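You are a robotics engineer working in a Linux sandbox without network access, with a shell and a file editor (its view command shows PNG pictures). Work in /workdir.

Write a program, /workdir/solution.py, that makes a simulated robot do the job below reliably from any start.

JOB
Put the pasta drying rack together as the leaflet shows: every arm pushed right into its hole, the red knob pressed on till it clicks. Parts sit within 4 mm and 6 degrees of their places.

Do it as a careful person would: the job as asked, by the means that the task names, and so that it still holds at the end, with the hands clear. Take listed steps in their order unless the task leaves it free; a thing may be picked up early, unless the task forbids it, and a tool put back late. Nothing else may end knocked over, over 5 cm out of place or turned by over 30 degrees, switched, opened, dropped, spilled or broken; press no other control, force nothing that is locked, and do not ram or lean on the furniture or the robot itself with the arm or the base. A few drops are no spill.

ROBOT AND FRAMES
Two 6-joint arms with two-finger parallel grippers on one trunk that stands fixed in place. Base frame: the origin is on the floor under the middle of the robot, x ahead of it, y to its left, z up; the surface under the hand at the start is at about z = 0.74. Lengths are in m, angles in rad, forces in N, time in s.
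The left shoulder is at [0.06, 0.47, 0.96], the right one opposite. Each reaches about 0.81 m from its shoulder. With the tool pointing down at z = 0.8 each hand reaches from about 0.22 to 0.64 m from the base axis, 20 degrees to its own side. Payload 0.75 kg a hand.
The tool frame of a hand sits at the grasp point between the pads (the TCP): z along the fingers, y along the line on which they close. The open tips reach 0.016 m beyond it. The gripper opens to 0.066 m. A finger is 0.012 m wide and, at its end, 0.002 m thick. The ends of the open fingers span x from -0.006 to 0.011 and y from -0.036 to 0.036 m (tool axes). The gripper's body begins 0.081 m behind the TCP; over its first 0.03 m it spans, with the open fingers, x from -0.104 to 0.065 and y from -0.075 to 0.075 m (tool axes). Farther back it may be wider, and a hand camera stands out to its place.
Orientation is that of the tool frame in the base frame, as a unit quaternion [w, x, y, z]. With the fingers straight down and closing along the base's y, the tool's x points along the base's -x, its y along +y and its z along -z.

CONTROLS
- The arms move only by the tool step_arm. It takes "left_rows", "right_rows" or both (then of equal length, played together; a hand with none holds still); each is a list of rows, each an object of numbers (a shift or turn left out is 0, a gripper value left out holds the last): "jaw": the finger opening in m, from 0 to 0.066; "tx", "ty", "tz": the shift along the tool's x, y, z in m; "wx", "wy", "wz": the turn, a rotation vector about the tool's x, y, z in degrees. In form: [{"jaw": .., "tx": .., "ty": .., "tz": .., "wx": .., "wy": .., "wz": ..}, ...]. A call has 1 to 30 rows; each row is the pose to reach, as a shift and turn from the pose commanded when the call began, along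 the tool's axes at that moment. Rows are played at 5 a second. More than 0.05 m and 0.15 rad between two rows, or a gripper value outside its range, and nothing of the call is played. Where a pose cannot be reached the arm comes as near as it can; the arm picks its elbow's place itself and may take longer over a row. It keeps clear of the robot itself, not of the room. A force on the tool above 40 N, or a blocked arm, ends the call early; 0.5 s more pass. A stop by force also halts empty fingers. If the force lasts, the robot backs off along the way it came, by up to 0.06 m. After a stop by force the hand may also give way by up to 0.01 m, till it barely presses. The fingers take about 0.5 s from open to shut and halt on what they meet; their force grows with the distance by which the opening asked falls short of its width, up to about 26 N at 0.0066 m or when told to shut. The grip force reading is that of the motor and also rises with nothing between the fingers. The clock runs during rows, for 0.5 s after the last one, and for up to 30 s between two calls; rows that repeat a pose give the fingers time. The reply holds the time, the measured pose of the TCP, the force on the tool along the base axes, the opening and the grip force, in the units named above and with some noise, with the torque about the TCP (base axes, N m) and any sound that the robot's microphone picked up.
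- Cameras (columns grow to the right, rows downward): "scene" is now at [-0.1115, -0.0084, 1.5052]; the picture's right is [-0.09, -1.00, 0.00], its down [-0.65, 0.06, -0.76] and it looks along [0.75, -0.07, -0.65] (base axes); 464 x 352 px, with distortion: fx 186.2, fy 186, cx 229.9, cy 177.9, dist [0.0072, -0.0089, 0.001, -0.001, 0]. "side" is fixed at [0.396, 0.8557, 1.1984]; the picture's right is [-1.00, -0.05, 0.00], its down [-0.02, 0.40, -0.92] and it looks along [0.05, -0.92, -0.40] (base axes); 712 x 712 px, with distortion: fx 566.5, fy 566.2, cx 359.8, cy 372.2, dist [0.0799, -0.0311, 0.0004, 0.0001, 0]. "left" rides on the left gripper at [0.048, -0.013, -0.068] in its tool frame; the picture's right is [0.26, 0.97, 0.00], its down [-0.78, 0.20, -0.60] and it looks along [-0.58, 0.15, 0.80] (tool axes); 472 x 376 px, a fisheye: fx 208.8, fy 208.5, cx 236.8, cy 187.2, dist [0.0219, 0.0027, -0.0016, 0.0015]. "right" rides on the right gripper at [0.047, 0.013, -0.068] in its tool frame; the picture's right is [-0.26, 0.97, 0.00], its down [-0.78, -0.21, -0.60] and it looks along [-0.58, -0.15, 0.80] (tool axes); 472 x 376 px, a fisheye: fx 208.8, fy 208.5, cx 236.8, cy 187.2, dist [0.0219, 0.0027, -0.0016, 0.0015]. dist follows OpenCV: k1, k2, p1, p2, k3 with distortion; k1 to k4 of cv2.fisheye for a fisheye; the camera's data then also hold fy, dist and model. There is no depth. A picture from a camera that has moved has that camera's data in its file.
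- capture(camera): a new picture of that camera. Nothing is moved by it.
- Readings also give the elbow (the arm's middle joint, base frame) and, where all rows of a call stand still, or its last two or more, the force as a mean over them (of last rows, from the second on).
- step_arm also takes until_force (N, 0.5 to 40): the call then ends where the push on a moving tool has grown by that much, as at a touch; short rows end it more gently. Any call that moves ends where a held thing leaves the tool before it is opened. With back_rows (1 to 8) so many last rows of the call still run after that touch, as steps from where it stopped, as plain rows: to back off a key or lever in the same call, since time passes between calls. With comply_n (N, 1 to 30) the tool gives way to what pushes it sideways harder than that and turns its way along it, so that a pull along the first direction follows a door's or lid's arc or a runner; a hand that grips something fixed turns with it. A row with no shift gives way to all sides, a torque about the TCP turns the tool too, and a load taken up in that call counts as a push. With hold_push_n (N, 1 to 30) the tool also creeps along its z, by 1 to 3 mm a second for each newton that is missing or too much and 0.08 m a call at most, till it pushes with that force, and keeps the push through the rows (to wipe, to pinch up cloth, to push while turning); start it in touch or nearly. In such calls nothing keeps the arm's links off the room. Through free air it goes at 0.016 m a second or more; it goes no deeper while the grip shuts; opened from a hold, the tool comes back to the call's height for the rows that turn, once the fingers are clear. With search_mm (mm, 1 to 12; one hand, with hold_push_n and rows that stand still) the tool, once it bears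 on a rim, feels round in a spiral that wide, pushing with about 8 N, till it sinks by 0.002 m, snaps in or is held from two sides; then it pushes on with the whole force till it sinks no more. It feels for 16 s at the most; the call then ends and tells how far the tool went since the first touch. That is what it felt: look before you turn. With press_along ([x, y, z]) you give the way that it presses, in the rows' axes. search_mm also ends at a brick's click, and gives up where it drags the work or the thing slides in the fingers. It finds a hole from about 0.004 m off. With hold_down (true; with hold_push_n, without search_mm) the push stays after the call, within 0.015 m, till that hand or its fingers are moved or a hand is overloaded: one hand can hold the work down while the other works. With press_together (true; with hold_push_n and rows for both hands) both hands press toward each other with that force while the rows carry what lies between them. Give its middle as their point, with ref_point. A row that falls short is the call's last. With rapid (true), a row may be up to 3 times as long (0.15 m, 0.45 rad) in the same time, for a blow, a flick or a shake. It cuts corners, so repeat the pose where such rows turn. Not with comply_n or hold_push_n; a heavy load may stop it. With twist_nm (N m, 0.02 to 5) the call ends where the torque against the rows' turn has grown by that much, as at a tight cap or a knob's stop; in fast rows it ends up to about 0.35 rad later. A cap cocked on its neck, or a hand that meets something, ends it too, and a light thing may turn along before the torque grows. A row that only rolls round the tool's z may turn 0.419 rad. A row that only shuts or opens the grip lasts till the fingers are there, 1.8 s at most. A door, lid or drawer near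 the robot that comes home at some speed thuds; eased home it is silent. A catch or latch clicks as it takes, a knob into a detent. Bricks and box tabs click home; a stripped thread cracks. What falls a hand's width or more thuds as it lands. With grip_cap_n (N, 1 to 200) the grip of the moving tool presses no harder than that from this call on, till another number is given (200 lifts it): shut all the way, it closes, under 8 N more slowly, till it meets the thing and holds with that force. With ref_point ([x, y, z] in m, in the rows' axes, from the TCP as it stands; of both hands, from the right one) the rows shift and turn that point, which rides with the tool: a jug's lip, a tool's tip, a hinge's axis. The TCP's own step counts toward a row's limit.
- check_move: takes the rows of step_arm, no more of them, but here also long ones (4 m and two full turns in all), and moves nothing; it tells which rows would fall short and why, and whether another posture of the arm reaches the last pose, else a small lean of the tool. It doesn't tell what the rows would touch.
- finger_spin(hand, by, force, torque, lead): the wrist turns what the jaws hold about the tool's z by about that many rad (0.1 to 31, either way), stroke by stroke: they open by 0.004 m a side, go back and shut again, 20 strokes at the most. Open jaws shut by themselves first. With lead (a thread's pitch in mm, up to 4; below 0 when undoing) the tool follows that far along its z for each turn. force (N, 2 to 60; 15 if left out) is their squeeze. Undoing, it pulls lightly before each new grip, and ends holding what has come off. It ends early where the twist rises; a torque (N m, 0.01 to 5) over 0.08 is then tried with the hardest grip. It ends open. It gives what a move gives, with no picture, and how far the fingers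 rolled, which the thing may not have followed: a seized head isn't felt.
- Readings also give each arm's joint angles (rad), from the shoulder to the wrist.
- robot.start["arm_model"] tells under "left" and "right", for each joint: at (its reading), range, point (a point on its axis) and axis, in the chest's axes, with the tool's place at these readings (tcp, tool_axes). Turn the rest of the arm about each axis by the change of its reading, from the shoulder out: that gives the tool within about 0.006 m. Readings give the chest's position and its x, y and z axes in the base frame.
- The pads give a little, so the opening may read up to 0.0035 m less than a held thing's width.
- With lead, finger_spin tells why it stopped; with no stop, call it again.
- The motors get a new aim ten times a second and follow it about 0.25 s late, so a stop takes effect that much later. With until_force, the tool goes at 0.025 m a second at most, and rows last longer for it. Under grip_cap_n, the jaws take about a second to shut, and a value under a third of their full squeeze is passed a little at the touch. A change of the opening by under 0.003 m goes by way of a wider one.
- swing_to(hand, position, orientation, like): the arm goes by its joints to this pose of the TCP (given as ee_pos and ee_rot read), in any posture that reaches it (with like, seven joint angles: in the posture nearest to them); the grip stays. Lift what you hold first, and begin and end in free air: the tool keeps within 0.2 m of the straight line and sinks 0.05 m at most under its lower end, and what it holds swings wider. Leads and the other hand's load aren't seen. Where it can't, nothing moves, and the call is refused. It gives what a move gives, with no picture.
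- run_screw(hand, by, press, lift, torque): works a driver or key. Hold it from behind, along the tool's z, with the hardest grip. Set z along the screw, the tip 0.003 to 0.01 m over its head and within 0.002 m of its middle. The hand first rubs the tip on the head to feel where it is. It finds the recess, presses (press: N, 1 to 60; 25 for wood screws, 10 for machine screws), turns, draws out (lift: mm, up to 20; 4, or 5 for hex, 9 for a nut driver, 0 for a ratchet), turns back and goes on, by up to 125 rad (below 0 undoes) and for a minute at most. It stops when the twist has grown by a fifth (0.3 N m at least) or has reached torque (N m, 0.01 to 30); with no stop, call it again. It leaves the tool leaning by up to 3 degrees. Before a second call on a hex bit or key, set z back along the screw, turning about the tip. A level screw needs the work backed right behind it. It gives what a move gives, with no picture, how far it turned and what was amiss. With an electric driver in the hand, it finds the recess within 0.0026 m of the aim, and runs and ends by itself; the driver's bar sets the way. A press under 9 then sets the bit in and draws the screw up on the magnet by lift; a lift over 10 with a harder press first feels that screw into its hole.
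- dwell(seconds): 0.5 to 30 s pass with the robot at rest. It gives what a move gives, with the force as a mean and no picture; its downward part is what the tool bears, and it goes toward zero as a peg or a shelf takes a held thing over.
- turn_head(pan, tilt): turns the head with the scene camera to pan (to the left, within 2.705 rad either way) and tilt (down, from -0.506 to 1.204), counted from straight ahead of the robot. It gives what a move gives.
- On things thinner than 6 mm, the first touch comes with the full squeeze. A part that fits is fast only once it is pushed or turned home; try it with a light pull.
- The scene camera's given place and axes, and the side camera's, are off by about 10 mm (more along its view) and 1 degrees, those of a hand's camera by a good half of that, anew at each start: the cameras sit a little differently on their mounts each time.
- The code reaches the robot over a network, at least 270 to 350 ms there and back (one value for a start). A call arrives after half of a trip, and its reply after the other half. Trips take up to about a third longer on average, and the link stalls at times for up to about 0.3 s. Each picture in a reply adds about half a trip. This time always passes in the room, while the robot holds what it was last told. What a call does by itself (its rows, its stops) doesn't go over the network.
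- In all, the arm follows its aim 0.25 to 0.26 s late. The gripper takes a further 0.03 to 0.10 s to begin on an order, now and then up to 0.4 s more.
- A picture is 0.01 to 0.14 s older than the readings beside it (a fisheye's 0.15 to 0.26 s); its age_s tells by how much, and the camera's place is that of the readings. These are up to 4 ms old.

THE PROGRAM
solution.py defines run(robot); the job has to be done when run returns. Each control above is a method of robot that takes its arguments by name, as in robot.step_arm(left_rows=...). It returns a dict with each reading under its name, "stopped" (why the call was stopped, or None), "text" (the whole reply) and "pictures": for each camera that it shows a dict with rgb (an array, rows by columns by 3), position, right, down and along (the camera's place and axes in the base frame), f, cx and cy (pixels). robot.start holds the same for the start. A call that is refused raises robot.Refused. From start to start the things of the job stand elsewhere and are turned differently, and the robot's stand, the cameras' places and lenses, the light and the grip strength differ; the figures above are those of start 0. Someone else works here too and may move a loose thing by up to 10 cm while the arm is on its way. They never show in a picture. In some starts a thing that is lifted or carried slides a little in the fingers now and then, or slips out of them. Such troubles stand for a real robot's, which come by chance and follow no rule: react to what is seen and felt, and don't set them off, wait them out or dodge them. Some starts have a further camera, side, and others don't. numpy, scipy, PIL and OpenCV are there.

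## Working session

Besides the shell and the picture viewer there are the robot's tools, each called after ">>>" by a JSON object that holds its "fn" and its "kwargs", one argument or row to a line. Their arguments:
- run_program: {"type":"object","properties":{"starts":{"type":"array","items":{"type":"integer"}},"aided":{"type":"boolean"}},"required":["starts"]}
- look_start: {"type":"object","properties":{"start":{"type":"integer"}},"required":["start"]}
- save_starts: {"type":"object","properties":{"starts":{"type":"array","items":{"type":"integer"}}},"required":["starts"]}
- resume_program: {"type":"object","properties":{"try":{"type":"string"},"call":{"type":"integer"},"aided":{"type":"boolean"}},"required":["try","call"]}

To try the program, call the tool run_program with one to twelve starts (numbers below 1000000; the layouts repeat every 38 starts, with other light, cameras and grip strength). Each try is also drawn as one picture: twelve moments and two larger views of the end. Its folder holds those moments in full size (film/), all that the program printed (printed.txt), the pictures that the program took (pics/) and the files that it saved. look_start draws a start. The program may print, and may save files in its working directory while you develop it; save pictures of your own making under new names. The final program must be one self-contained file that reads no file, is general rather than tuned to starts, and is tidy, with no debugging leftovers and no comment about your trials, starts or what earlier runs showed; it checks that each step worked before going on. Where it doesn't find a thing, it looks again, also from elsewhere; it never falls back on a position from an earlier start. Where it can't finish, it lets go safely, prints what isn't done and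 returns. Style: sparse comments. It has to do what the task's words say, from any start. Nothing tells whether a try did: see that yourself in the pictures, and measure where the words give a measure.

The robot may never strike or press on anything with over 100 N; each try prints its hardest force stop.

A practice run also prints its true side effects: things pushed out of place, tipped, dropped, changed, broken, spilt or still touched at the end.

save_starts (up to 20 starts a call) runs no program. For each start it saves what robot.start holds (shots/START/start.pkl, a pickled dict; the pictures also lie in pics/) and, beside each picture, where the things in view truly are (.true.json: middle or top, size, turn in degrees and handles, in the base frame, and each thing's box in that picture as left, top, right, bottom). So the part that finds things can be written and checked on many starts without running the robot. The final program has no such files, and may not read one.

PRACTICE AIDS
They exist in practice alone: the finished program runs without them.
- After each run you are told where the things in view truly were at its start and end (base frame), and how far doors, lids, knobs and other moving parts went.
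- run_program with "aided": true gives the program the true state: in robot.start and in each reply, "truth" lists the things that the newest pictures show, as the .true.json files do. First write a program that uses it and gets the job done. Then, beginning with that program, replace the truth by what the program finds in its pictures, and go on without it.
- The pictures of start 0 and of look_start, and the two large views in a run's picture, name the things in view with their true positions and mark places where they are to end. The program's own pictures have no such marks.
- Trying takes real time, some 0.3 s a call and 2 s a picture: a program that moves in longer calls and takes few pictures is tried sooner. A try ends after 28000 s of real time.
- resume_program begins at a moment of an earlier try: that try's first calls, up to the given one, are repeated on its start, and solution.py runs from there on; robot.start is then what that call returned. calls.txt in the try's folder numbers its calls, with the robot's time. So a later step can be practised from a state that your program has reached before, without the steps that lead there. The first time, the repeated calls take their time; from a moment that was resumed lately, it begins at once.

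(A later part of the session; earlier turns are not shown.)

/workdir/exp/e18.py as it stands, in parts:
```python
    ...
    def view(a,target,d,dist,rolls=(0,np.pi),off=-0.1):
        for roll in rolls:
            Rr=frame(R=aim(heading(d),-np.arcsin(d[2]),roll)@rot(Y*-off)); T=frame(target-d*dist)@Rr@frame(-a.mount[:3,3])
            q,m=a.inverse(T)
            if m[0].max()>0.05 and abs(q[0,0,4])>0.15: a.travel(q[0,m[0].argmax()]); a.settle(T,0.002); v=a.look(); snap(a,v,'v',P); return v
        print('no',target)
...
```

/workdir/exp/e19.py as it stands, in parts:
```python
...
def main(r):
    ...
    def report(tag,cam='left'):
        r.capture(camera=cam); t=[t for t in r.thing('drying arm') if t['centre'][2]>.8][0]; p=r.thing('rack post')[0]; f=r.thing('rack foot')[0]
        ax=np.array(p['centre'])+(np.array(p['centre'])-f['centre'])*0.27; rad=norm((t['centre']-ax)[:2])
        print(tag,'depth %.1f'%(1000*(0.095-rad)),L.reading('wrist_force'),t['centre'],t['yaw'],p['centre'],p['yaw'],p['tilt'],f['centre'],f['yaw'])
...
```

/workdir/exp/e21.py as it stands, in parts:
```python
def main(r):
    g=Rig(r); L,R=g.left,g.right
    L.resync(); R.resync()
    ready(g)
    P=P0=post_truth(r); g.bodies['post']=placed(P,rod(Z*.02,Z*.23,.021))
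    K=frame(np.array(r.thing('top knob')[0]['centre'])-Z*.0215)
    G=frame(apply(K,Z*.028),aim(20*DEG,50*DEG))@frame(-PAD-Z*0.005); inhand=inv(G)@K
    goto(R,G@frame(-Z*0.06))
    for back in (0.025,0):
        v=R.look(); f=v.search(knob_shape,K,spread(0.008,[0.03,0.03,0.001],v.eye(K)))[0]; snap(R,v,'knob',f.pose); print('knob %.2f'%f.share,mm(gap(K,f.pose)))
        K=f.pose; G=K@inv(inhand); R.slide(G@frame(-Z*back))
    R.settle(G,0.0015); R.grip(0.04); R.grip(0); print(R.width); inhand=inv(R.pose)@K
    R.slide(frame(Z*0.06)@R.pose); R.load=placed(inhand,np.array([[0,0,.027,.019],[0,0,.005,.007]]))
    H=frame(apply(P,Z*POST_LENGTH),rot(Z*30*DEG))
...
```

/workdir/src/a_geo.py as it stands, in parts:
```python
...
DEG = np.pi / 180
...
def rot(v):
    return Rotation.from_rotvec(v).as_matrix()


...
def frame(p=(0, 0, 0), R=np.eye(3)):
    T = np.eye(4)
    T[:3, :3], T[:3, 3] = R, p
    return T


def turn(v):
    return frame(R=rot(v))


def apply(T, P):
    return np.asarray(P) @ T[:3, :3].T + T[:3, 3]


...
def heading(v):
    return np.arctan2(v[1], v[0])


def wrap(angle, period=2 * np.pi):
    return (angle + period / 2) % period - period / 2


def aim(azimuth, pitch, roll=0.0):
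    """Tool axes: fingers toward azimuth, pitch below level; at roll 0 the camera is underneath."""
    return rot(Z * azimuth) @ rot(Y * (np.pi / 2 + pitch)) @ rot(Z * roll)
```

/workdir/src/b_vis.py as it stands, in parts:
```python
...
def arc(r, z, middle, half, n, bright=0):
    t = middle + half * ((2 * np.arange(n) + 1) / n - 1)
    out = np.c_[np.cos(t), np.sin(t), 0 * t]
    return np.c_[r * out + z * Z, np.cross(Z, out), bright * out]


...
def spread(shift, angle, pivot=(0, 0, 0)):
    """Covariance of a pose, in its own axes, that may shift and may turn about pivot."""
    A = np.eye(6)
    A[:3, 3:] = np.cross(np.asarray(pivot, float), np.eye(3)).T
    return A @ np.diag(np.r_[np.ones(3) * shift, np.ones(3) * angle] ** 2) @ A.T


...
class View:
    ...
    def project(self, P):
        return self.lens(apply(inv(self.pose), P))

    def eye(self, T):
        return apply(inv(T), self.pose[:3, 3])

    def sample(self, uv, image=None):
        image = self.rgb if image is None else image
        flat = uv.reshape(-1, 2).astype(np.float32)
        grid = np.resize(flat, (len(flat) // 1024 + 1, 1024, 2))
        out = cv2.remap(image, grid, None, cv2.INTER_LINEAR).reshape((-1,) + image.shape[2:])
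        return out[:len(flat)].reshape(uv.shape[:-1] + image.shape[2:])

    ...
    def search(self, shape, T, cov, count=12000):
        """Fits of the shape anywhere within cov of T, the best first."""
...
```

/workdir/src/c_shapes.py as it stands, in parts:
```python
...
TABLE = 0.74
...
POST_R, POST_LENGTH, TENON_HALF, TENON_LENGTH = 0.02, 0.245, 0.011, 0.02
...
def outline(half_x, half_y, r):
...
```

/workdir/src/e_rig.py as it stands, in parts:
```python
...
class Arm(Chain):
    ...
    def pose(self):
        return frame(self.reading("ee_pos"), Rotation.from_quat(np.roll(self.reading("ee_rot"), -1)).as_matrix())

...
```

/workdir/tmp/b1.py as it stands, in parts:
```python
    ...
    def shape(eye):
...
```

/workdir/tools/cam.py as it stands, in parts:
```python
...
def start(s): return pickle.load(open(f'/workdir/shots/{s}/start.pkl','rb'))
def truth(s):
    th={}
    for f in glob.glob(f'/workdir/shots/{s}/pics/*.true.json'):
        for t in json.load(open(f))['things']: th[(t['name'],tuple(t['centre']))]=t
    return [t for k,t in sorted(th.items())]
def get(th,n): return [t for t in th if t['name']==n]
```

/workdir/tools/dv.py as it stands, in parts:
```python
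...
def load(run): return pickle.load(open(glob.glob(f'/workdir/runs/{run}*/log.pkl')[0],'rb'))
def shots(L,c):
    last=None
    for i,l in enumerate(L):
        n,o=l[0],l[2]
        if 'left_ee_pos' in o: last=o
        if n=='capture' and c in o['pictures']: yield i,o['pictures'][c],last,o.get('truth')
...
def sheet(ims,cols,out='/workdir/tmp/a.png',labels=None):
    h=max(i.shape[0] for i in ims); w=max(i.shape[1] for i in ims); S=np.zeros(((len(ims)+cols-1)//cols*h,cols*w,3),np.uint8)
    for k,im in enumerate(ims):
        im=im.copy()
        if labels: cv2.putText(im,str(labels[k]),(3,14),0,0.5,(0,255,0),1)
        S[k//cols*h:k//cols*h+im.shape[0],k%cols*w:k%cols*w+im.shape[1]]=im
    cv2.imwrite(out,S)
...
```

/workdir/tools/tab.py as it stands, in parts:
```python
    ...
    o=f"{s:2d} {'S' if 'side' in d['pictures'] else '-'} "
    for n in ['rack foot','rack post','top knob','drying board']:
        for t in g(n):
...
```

View /workdir/tmp/a.png

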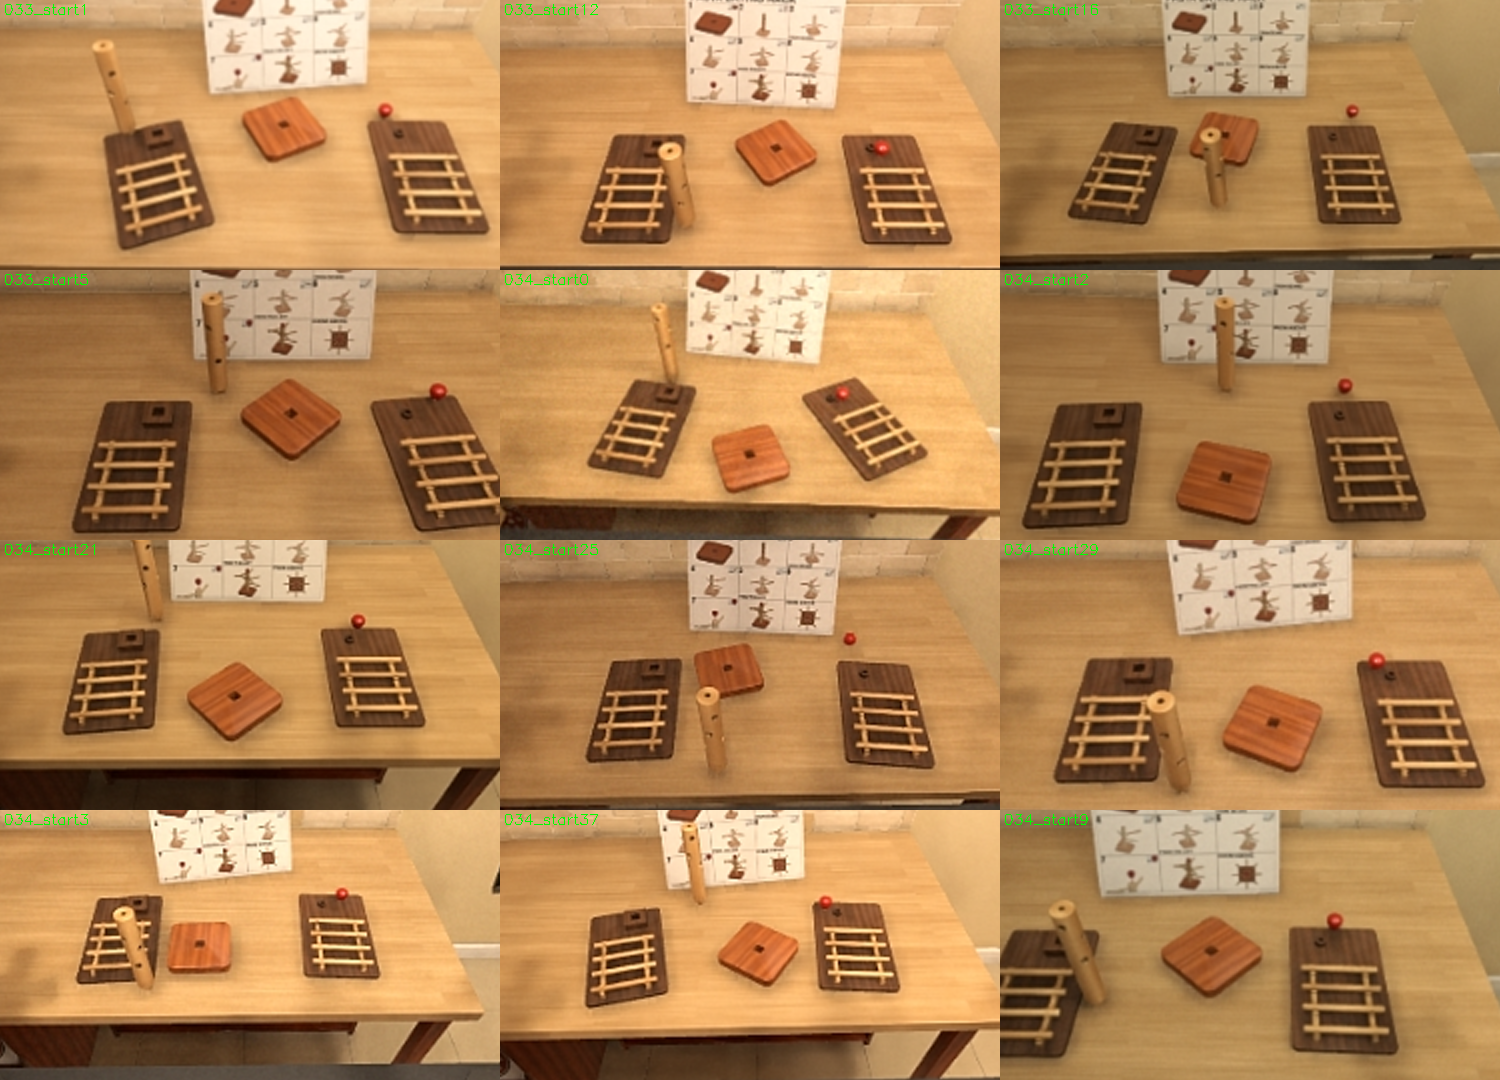

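```bash
cd /workdir; cat > tools/sv.py <<'EOF'
exec(open('/workdir/tools/dv.py').read())
def surveys(pat='03[34]'):
    for f in sorted(glob.glob('/workdir/runs/%s*/log.pkl'%pat)):
        L=pickle.load(open(f,'rb')); S=list(shots(L,'scene'))
        if S: s=int(f.split('/')[3].split('start')[1]); yield s,View(S[0][1]),cam.truth(s%38)
EOF
cat > tmp/s3.py <<'EOF'
exec(open('/workdir/tools/sv.py').read())
G=np.stack(np.meshgrid(np.arange(0.9,0.2,-0.004),np.arange(0.62,-0.62,-0.004),[0.755],indexing='ij'),-1)[:,:,0]
ims=[]
for s,v,th in list(surveys()):
    lg=np.log(cv2.GaussianBlur(v.rgb,(0,0),0.6)+8); F=np.dstack([lg.mean(2),lg[...,0]-lg[...,1],lg[...,1]-lg[...,2]])
    O=v.sample(v.project(G),F); t=np.median(O[40:150,30:-30].reshape(-1,3),0); O=O-t
    f=cam.get(th,'rack foot')[0]['centre']; k=cam.get(th,'top knob')[0]['centre']; b=cam.get(th,'drying board')[0]['centre']
    at=lambda p,r:O[int((0.9-p[0])/.004)-r:int((0.9-p[0])/.004)+r,int((0.62-p[1])/.004)-r:int((0.62-p[1])/.004)+r].reshape(-1,3)
    K=at(k,12); K=K[np.argsort(-K[:,1])[:20]].mean(0)
    print(s,'f %d'%v.focal[0],t.round(2),'foot',np.median(at(f,10),0).round(2),'board',np.percentile(at(b,12),[30,95],0).round(2).ravel(),'knob',K.round(2))
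    if len(ims)<12: ims+= [np.uint8(np.clip(128+O[...,i]*g,0,255))[...,None].repeat(3,2) for i,g in enumerate((150,200,400))]
sheet(ims,3)
EOF
python tmp/s3.py
```

```text
1 f 210 [5.04 0.29 0.45] foot [-0.32  0.32  0.18] board [-0.83  0.01 -0.02  0.1   0.17  0.16] knob [-0.8   0.69  0.09]
12 f 194 [5.05 0.32 0.48] foot [-0.36  0.33  0.21] board [-0.76  0.02 -0.03  0.12  0.18  0.18] knob [-0.91  0.8   0.06]
16 f 186 [4.8  0.29 0.52] foot [-0.26  0.28  0.12] board [-0.81  0.04 -0.02  0.09  0.16  0.23] knob [-0.61  0.61  0.08]
5 f 230 [4.73 0.34 0.52] foot [-0.32  0.33  0.22] board [-0.79  0.04 -0.04  0.17  0.17  0.26] knob [-0.99  0.96  0.17]
0 f 186 [5.08 0.3  0.49] foot [-0.36  0.32  0.19] board [-0.89  0.03  0.    0.01  0.19  0.26] knob [-0.75  0.7  -0.04]
2 f 226 [4.78 0.3  0.51] foot [-0.4   0.34  0.21] board [-0.89  0.03 -0.01  0.14  0.17  0.23] knob [-0.81  0.78  0.13]
21 f 216 [4.86 0.31 0.53] foot [-0.3   0.32  0.19] board [-0.98  0.03 -0.    0.15  0.2   0.35] knob [-1.01  0.83  0.19]
25 f 192 [4.83 0.33 0.49] foot [-0.4   0.32  0.18] board [-0.77  0.03 -0.03  0.19  0.19  0.23] knob [-0.73  0.85  0.13]
29 f 230 [4.93 0.3  0.47] foot [-0.3   0.31  0.17] board [-0.73  0.03 -0.02  0.21  0.18  0.18] knob [-0.92  0.51  0.04]
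3 f 192 [5.09 0.29 0.47] foot [-0.32  0.32  0.19] board [-0.37  0.04  0.07  0.03  0.17  0.23] knob [-1.01  0.82  0.14]
37 f 192 [5.06 0.31 0.49] foot [-0.34  0.32  0.2 ] board [-0.82  0.01 -0.03  0.09  0.22  0.33] knob [-0.89  0.88  0.1 ]
9 f 240 [4.88 0.25 0.48] foot [-0.37  0.33  0.2 ] board [-1.13  0.06 -0.   -0.07  0.19  0.24] knob [-0.93  0.84  0.11]
```

View /workdir/tmp/a.png

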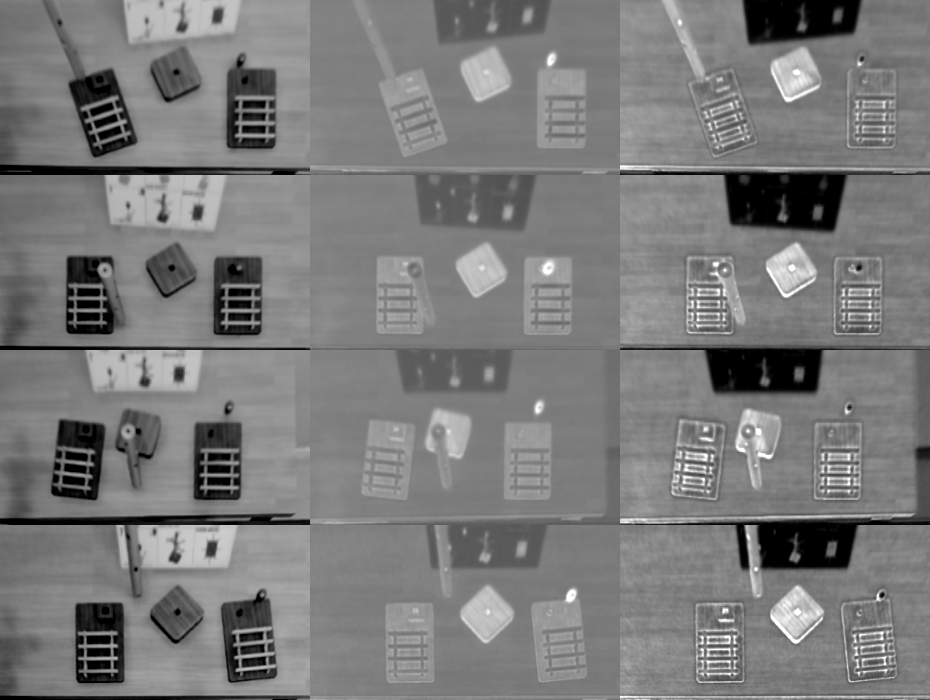

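```bash
cd /workdir; cat > tmp/s4.py <<'EOF'
exec(open('/workdir/tools/sv.py').read())
G=np.stack(np.meshgrid(np.arange(0.8,0.3,-0.01),np.arange(0.5,-0.5,-0.01),[0.74],indexing='ij'),-1).reshape(-1,3)
W=[];T=[];S=[];B=[]
for s,v,th in list(surveys()):
    lg=np.log(cv2.GaussianBlur(v.rgb,(0,0),0.6)+8); F=np.dstack([lg.mean(2),lg[...,0]-lg[...,1],lg[...,1]-lg[...,2]])
    t=np.median(v.sample(v.project(G),F),0); F=F-t
    p=cam.get(th,'rack post')[0]; P=frame(np.array(p['centre'])-Z*POST_LENGTH/2,rot(Z*p['yaw']*DEG))
    f=v.search(plain_post_shape,P,spread(0.012,0.015,Z*.12))[0]
    pts=np.array([[0,y,z] for y in (-.011,0,.011) for z in np.linspace(.03,.24,30)]); Q=f.pose@turn(Z*heading(v.eye(f.pose)))
    w=v.sample(v.project(apply(Q,pts)),F); W.append(w)
    a=v.sample(v.project(G),F); a=a[(np.abs(a)<[.5,.12,.15]).all(1)]; T.append(a)
    print(s,'%.2f'%f.share,(f.pose[:3,3]-P[:3,3]).round(3),np.median(w,0).round(2),w.std(0).round(2),a.std(0).round(3))
W=np.vstack(W);T=np.vstack(T)
for A in (W,T): print(np.percentile(A,[5,25,50,75,95],axis=0).T.round(2),np.corrcoef(A.T).round(2))
EOF
python tmp/s4.py; cat > tmp/v3.py <<'EOF'
exec(open('/workdir/tools/dv.py').read())
L=load('029'); S=list(shots(L,'left')); sheet([p['rgb'][...,::-1] for i,p,_,_ in S[:3]],3)
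EOF
python tmp/v3.py
```

```text
1 0.89 [-0.003 -0.011  0.011] [-0.24  0.09  0.13] [0.12 0.03 0.04] [0.134 0.029 0.036]
12 0.81 [ 0.005 -0.013 -0.002] [-0.22  0.07  0.1 ] [0.14 0.04 0.04] [0.123 0.029 0.038]
16 0.84 [ 0.002 -0.002 -0.006] [-0.27  0.09  0.11] [0.16 0.03 0.05] [0.137 0.028 0.034]
5 0.80 [-0.011 -0.004  0.004] [-0.15  0.08  0.07] [0.2  0.04 0.07] [0.146 0.031 0.035]
0 0.73 [-0.002 -0.008 -0.001] [-0.13  0.07  0.12] [0.11 0.03 0.04] [0.129 0.028 0.033]
2 0.82 [-0.001  0.012 -0.015] [-0.24  0.1   0.1 ] [0.12 0.03 0.05] [0.121 0.025 0.031]
21 0.87 [ 0.01  -0.005  0.007] [-0.11  0.07  0.08] [0.14 0.03 0.05] [0.147 0.027 0.036]
25 0.86 [-0.002 -0.007  0.003] [-0.14  0.08  0.11] [0.11 0.03 0.04] [0.133 0.031 0.038]
29 0.87 [ 0.025 -0.011  0.014] [-0.29  0.09  0.12] [0.17 0.04 0.04] [0.131 0.026 0.034]
3 0.82 [0.013 0.021 0.005] [-0.1   0.06  0.09] [0.14 0.04 0.04] [0.153 0.034 0.039]
37 0.79 [-0.007  0.002 -0.009] [-0.09  0.06  0.08] [0.11 0.03 0.06] [0.144 0.03  0.036]
9 0.88 [ 0.004 -0.004 -0.007] [-0.27  0.08  0.09] [0.15 0.03 0.04] [0.133 0.028 0.032]
[[-0.42 -0.28 -0.18 -0.09  0.08]
 [ 0.02  0.06  0.08  0.1   0.12]
 [ 0.02  0.07  0.1   0.13  0.17]] [[ 1.   -0.88 -0.77]
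 [-0.88  1.    0.84]
 [-0.77  0.84  1.  ]]
[[-0.3  -0.03  0.05  0.11  0.16]
 [-0.03 -0.02 -0.01  0.01  0.06]
 [-0.06 -0.02 -0.    0.01  0.05]] [[ 1.   -0.82 -0.43]
 [-0.82  1.    0.65]
 [-0.43  0.65  1.  ]]
```

View /workdir/tmp/a.png

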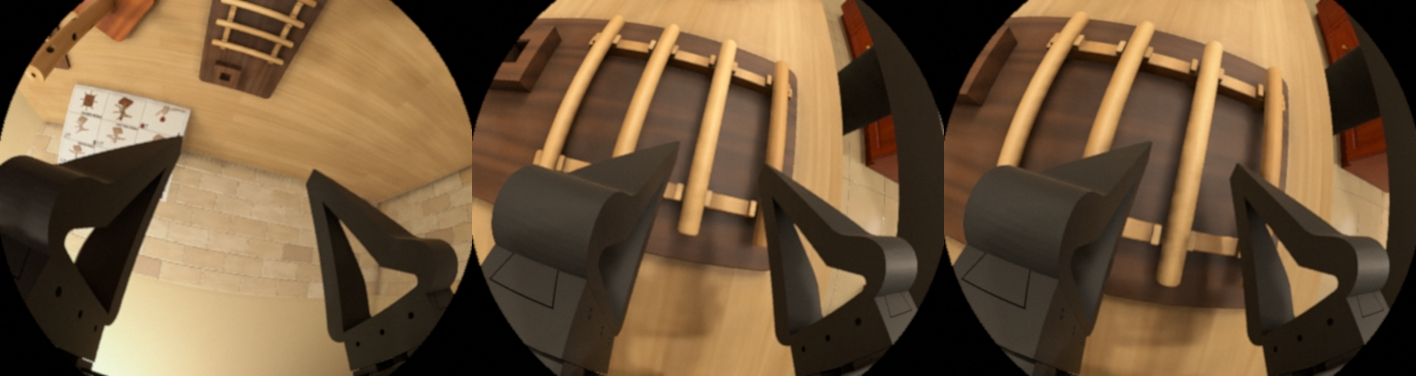

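```bash
cd /workdir; cat > src/c_tones.py <<'EOF'
# ---------------------------------------------------------------- finding things from afar
# A stencil's rows are points of a thing with a weight: above 0 on it, below 0 just beside it.

CELL = 0.004
FIELD = np.stack(np.meshgrid(np.arange(0.12, 0.92, CELL), np.arange(-0.72, 0.72, CELL), 0, indexing="ij"), -1)[:, :, 0]

# Log brightness, red over green and green over blue, all against the table: mean, then spread.
TONES = {"table": [[0, 0, 0], [0.18, 0.025, 0.035]], "wood": [[-0.15, 0.045, 0.075], [0.22, 0.03, 0.045]],
         "foot": [[-0.4, 0.26, 0.14], [0.25, 0.06, 0.08]], "board": [[-0.9, -0.01, -0.07], [0.25, 0.06, 0.1]],
         "knob": [[-0.8, 0.75, 0], [0.45, 0.22, 0.25]]}


def lattice(xs, ys, zs):
    return np.array(list(itertools.product(xs, ys, zs)), float)


def stencil(on, beside):
    return np.vstack([np.c_[P, np.full(len(P), sign / len(P))] for P, sign in ((on, 1), (beside, -1))])


def bar_stencil(r, z0, z1):
    along, off = np.linspace(z0 + r / 2, z1 - r / 2, 14), 1.25 * r + 0.007
    ends = lattice([0], [-r / 2, 0, r / 2], [z0 - off, z1 + off])
    return stencil(lattice([0], [-r / 3, r / 3], along), np.vstack([lattice([0], [-off, off], along), ends]))


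FOOT_STENCIL = stencil(np.vstack([outline(h, h, 0.02)[::2, :3] for h in (0.072, 0.045)]), outline(0.095, 0.095, 0.035)[:, :3])
RUNGS = [frame([-0.125 + 0.048 * k, 0, 0.018], aim(np.pi / 2, 0)) for k in range(4)]
BOARD_STENCIL = stencil(np.vstack([outline(0.148, 0.088, 0.01)[:, :3], lattice([0.07, 0.1], [-0.05, 0, 0.05], [0])]),
                        np.vstack([outline(0.165, 0.105, 0.02)[:, :3],
                                   lattice([-0.1, -0.053, -0.005], [-0.05, 0.05], [0.012, 0.012])]))
KNOB_STENCIL = stencil(arc(0.007, 0.027, 0, np.pi, 6)[:, :3], arc(0.04, 0.027, 0, np.pi, 12)[:, :3])


class Overview:
    """A picture sorted by colour and laid out on level planes."""

    def __init__(self, view):
        self.view, self.planes = view, {}
        r, g, b = np.log(cv2.GaussianBlur(view.rgb, (0, 0), 0.6) + 8).transpose(2, 0, 1)
        light = (r + g + b) / 3
        tone = np.dstack([light, r - g + 0.18 * light, g - b + 0.15 * light])
        uv = view.project(FIELD[45:170:3, 55:-55:3] + Z * TABLE)
        self.tone = tone - np.median(view.sample(uv, tone)[view.sample(uv, view.free) > 0.99], 0)
        odds = {name: np.exp(-0.5 * (((self.tone - mean) / size) ** 2).sum(2)) for name, (mean, size) in TONES.items()}
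        self.maps = {name: np.float32(p / (sum(odds.values()) + 0.005)) * view.free for name, p in odds.items()}

    def plane(self, name, z):
        if (name, z) not in self.planes:
            self.planes[name, z] = np.pad(self.view.sample(self.view.project(FIELD + Z * z), self.maps[name]), 80)
        return self.planes[name, z]

    def rate(self, name, marks, T):
        return self.view.sample(self.view.project(apply(T, marks[:, :3])), self.maps[name]) @ marks[:, 3]

    def scan(self, name, marks, stances, least, apart=0.1):
        """The best places, as score and pose, for a thing that rests in one of the stances."""
        scores = np.zeros((len(stances),) + FIELD.shape[:2], np.float32)
        for score, T in zip(scores, stances):
            for (x, y, z), weight in zip(apply(T, marks[:, :3]), marks[:, 3]):
                i, j = 80 + round(x / CELL), 80 + round(y / CELL)
                score += float(weight) * self.plane(name, round(z, 3))[i:i + len(score), j:j + score.shape[1]]
        best, found = scores.max(0), []
        while best.max() > least and len(found) < 4:
            i, j = np.unravel_index(best.argmax(), best.shape)
            found.append((best[i, j], frame(FIELD[i, j]) @ stances[scores[:, i, j].argmax()]))
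            best[norm(FIELD - FIELD[i, j], axis=2) < apart] = 0
        return found


def stances(z, span=0, step=1, R=np.eye(3)):
    return [frame(Z * z, rot(Z * a * DEG) @ R) for a in np.arange(0, span + step / 2, step)]


EOF
cat > tmp/s5.py <<'EOF'
exec(open('/workdir/tools/sv.py').read())
def test(s,v,th):
    t0=time.time(); o=Overview(v); out='%2d'%s
    for name,tone,marks,st,tn,per in (('foot','foot',FOOT_STENCIL,stances(0.766,86,4),'rack foot',90),('board','board',BOARD_STENCIL,stances(0.752,356,4),'drying board',360),
        ('post','wood',bar_stencil(0.02,0.02,0.245),stances(0.742),'rack post',0),('knob','knob',KNOB_STENCIL,stances(0.746),'top knob',0)):
        found=o.scan(tone,marks,st,0.1,0.17 if name=='board' else 0.1); out+=' |'+name
        for sc,T in found[:3 if name=='board' else 2]:
            d=[(norm(T[:2,3]-t['centre'][:2]),t) for t in cam.get(th,tn)]; e,t=min(d,key=lambda a:a[0])
            out+=' %.2f'%sc+('(%d'%(e*1000)+(',%d'%wrap(heading(T[:3,0])/DEG-t['yaw']-90,per) if per else '')+')' if e<0.07 else 'x')
            if name=='board' and e<0.07: out+='[%.2f]'%min(-o.rate('board',bar_stencil(0.006,-.075,.075),T@r) for r in RUNGS)
    print(out,'%.1fs'%(time.time()-t0)); return o
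ims=[]
for s,v,th in surveys():
    o=test(s,v,th); ims.append(np.uint8(255*np.clip(np.dstack([o.maps['board']*.6+o.maps['knob'],o.maps['wood']+o.maps['foot']*.5,o.maps['foot']+o.maps['knob']]),0,1))[60:260,50:410])
sheet(ims,4)
if len(sys.argv)>1:
  for s in range(38): test(s,View(cam.start(s)['pictures']['scene']),cam.truth(s))
EOF
python tmp/s5.py
```

```text
 1 |foot 0.94(17,-2) 0.19x |board 0.86(6,1)[0.43] 0.79(17,0)[-0.30] 0.42x |post 0.88(20) 0.56x |knob 0.97(16) 0.35x 0.5s
12 |foot 0.94(17,0) 0.19x |board 0.81(14,0)[-0.18] 0.77(16,0)[0.11] 0.38x |post 0.84(23) 0.34x |knob 0.92(17) 0.46x 0.5s
16 |foot 0.72(7,2) 0.22x |board 0.87(19,-1)[-0.08] 0.82(7,2)[-0.23] 0.40x |post 0.81(17) 0.49x |knob 0.94(9) 0.43x 0.5s
 5 |foot 0.94(15,1) 0.19x |board 0.83(25,-2)[-0.12] 0.80(27,-1)[-0.23] 0.42x |post 0.82(18) 0.58x |knob 0.97(22) 0.42x 0.5s
 0 |foot 0.90(12,-4) 0.19x |board 0.83(7,-3)[0.20] 0.64(23,-2)[0.14] 0.42x |post 0.85(24) 0.53x |knob 0.91(11) 0.59x 0.5s
 2 |foot 0.89(24,-5) 0.19x |board 0.94(16,0)[-0.20] 0.77(40,1)[-0.39] 0.43x |post 0.91(37) 0.58(63) |knob 0.99(39) 0.40x 0.5s
21 |foot 0.89(10,-2) 0.20x |board 0.86(9,-1)[0.04] 0.81(10,0)[-0.10] 0.42x |post 0.73(25) 0.46x |knob 0.97(19) 0.74x 0.5s
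25 |foot 0.87(9,6) 0.21x |board 0.88(8,2)[0.25] 0.85(10,2)[-0.03] 0.42x |post 0.87(11) 0.43x |knob 0.99(7) 0.50x 0.5s
29 |foot 0.93(37,1) 0.21x |board 0.75(33,0)[-0.30] 0.70(38,3)[0.10] 0.44x |post 0.81(28) 0.35x |knob 0.96(57) 0.41x 0.5s
 3 |foot 0.89(32,-2) 0.20x |board 0.71(35,-1)[-0.09] 0.68(31,1)[0.31] 0.45x |post 0.89(18) 0.46x |knob 0.95(45) 0.61x 0.5s
37 |foot 0.93(14,0) 0.20x |board 0.90(19,0)[0.07] 0.74(9,0)[-0.14] 0.43x |post 0.83(43) 0.55(59) |knob 0.98(9) 0.74x 0.5s
 9 |foot 0.92(17,-2) 0.19x |board 0.91(15,-2)[-0.21] 0.59(21,0)[-0.36] 0.43x |post 0.79(16) 0.43x |knob 0.98(8) 0.44x 0.5s
```

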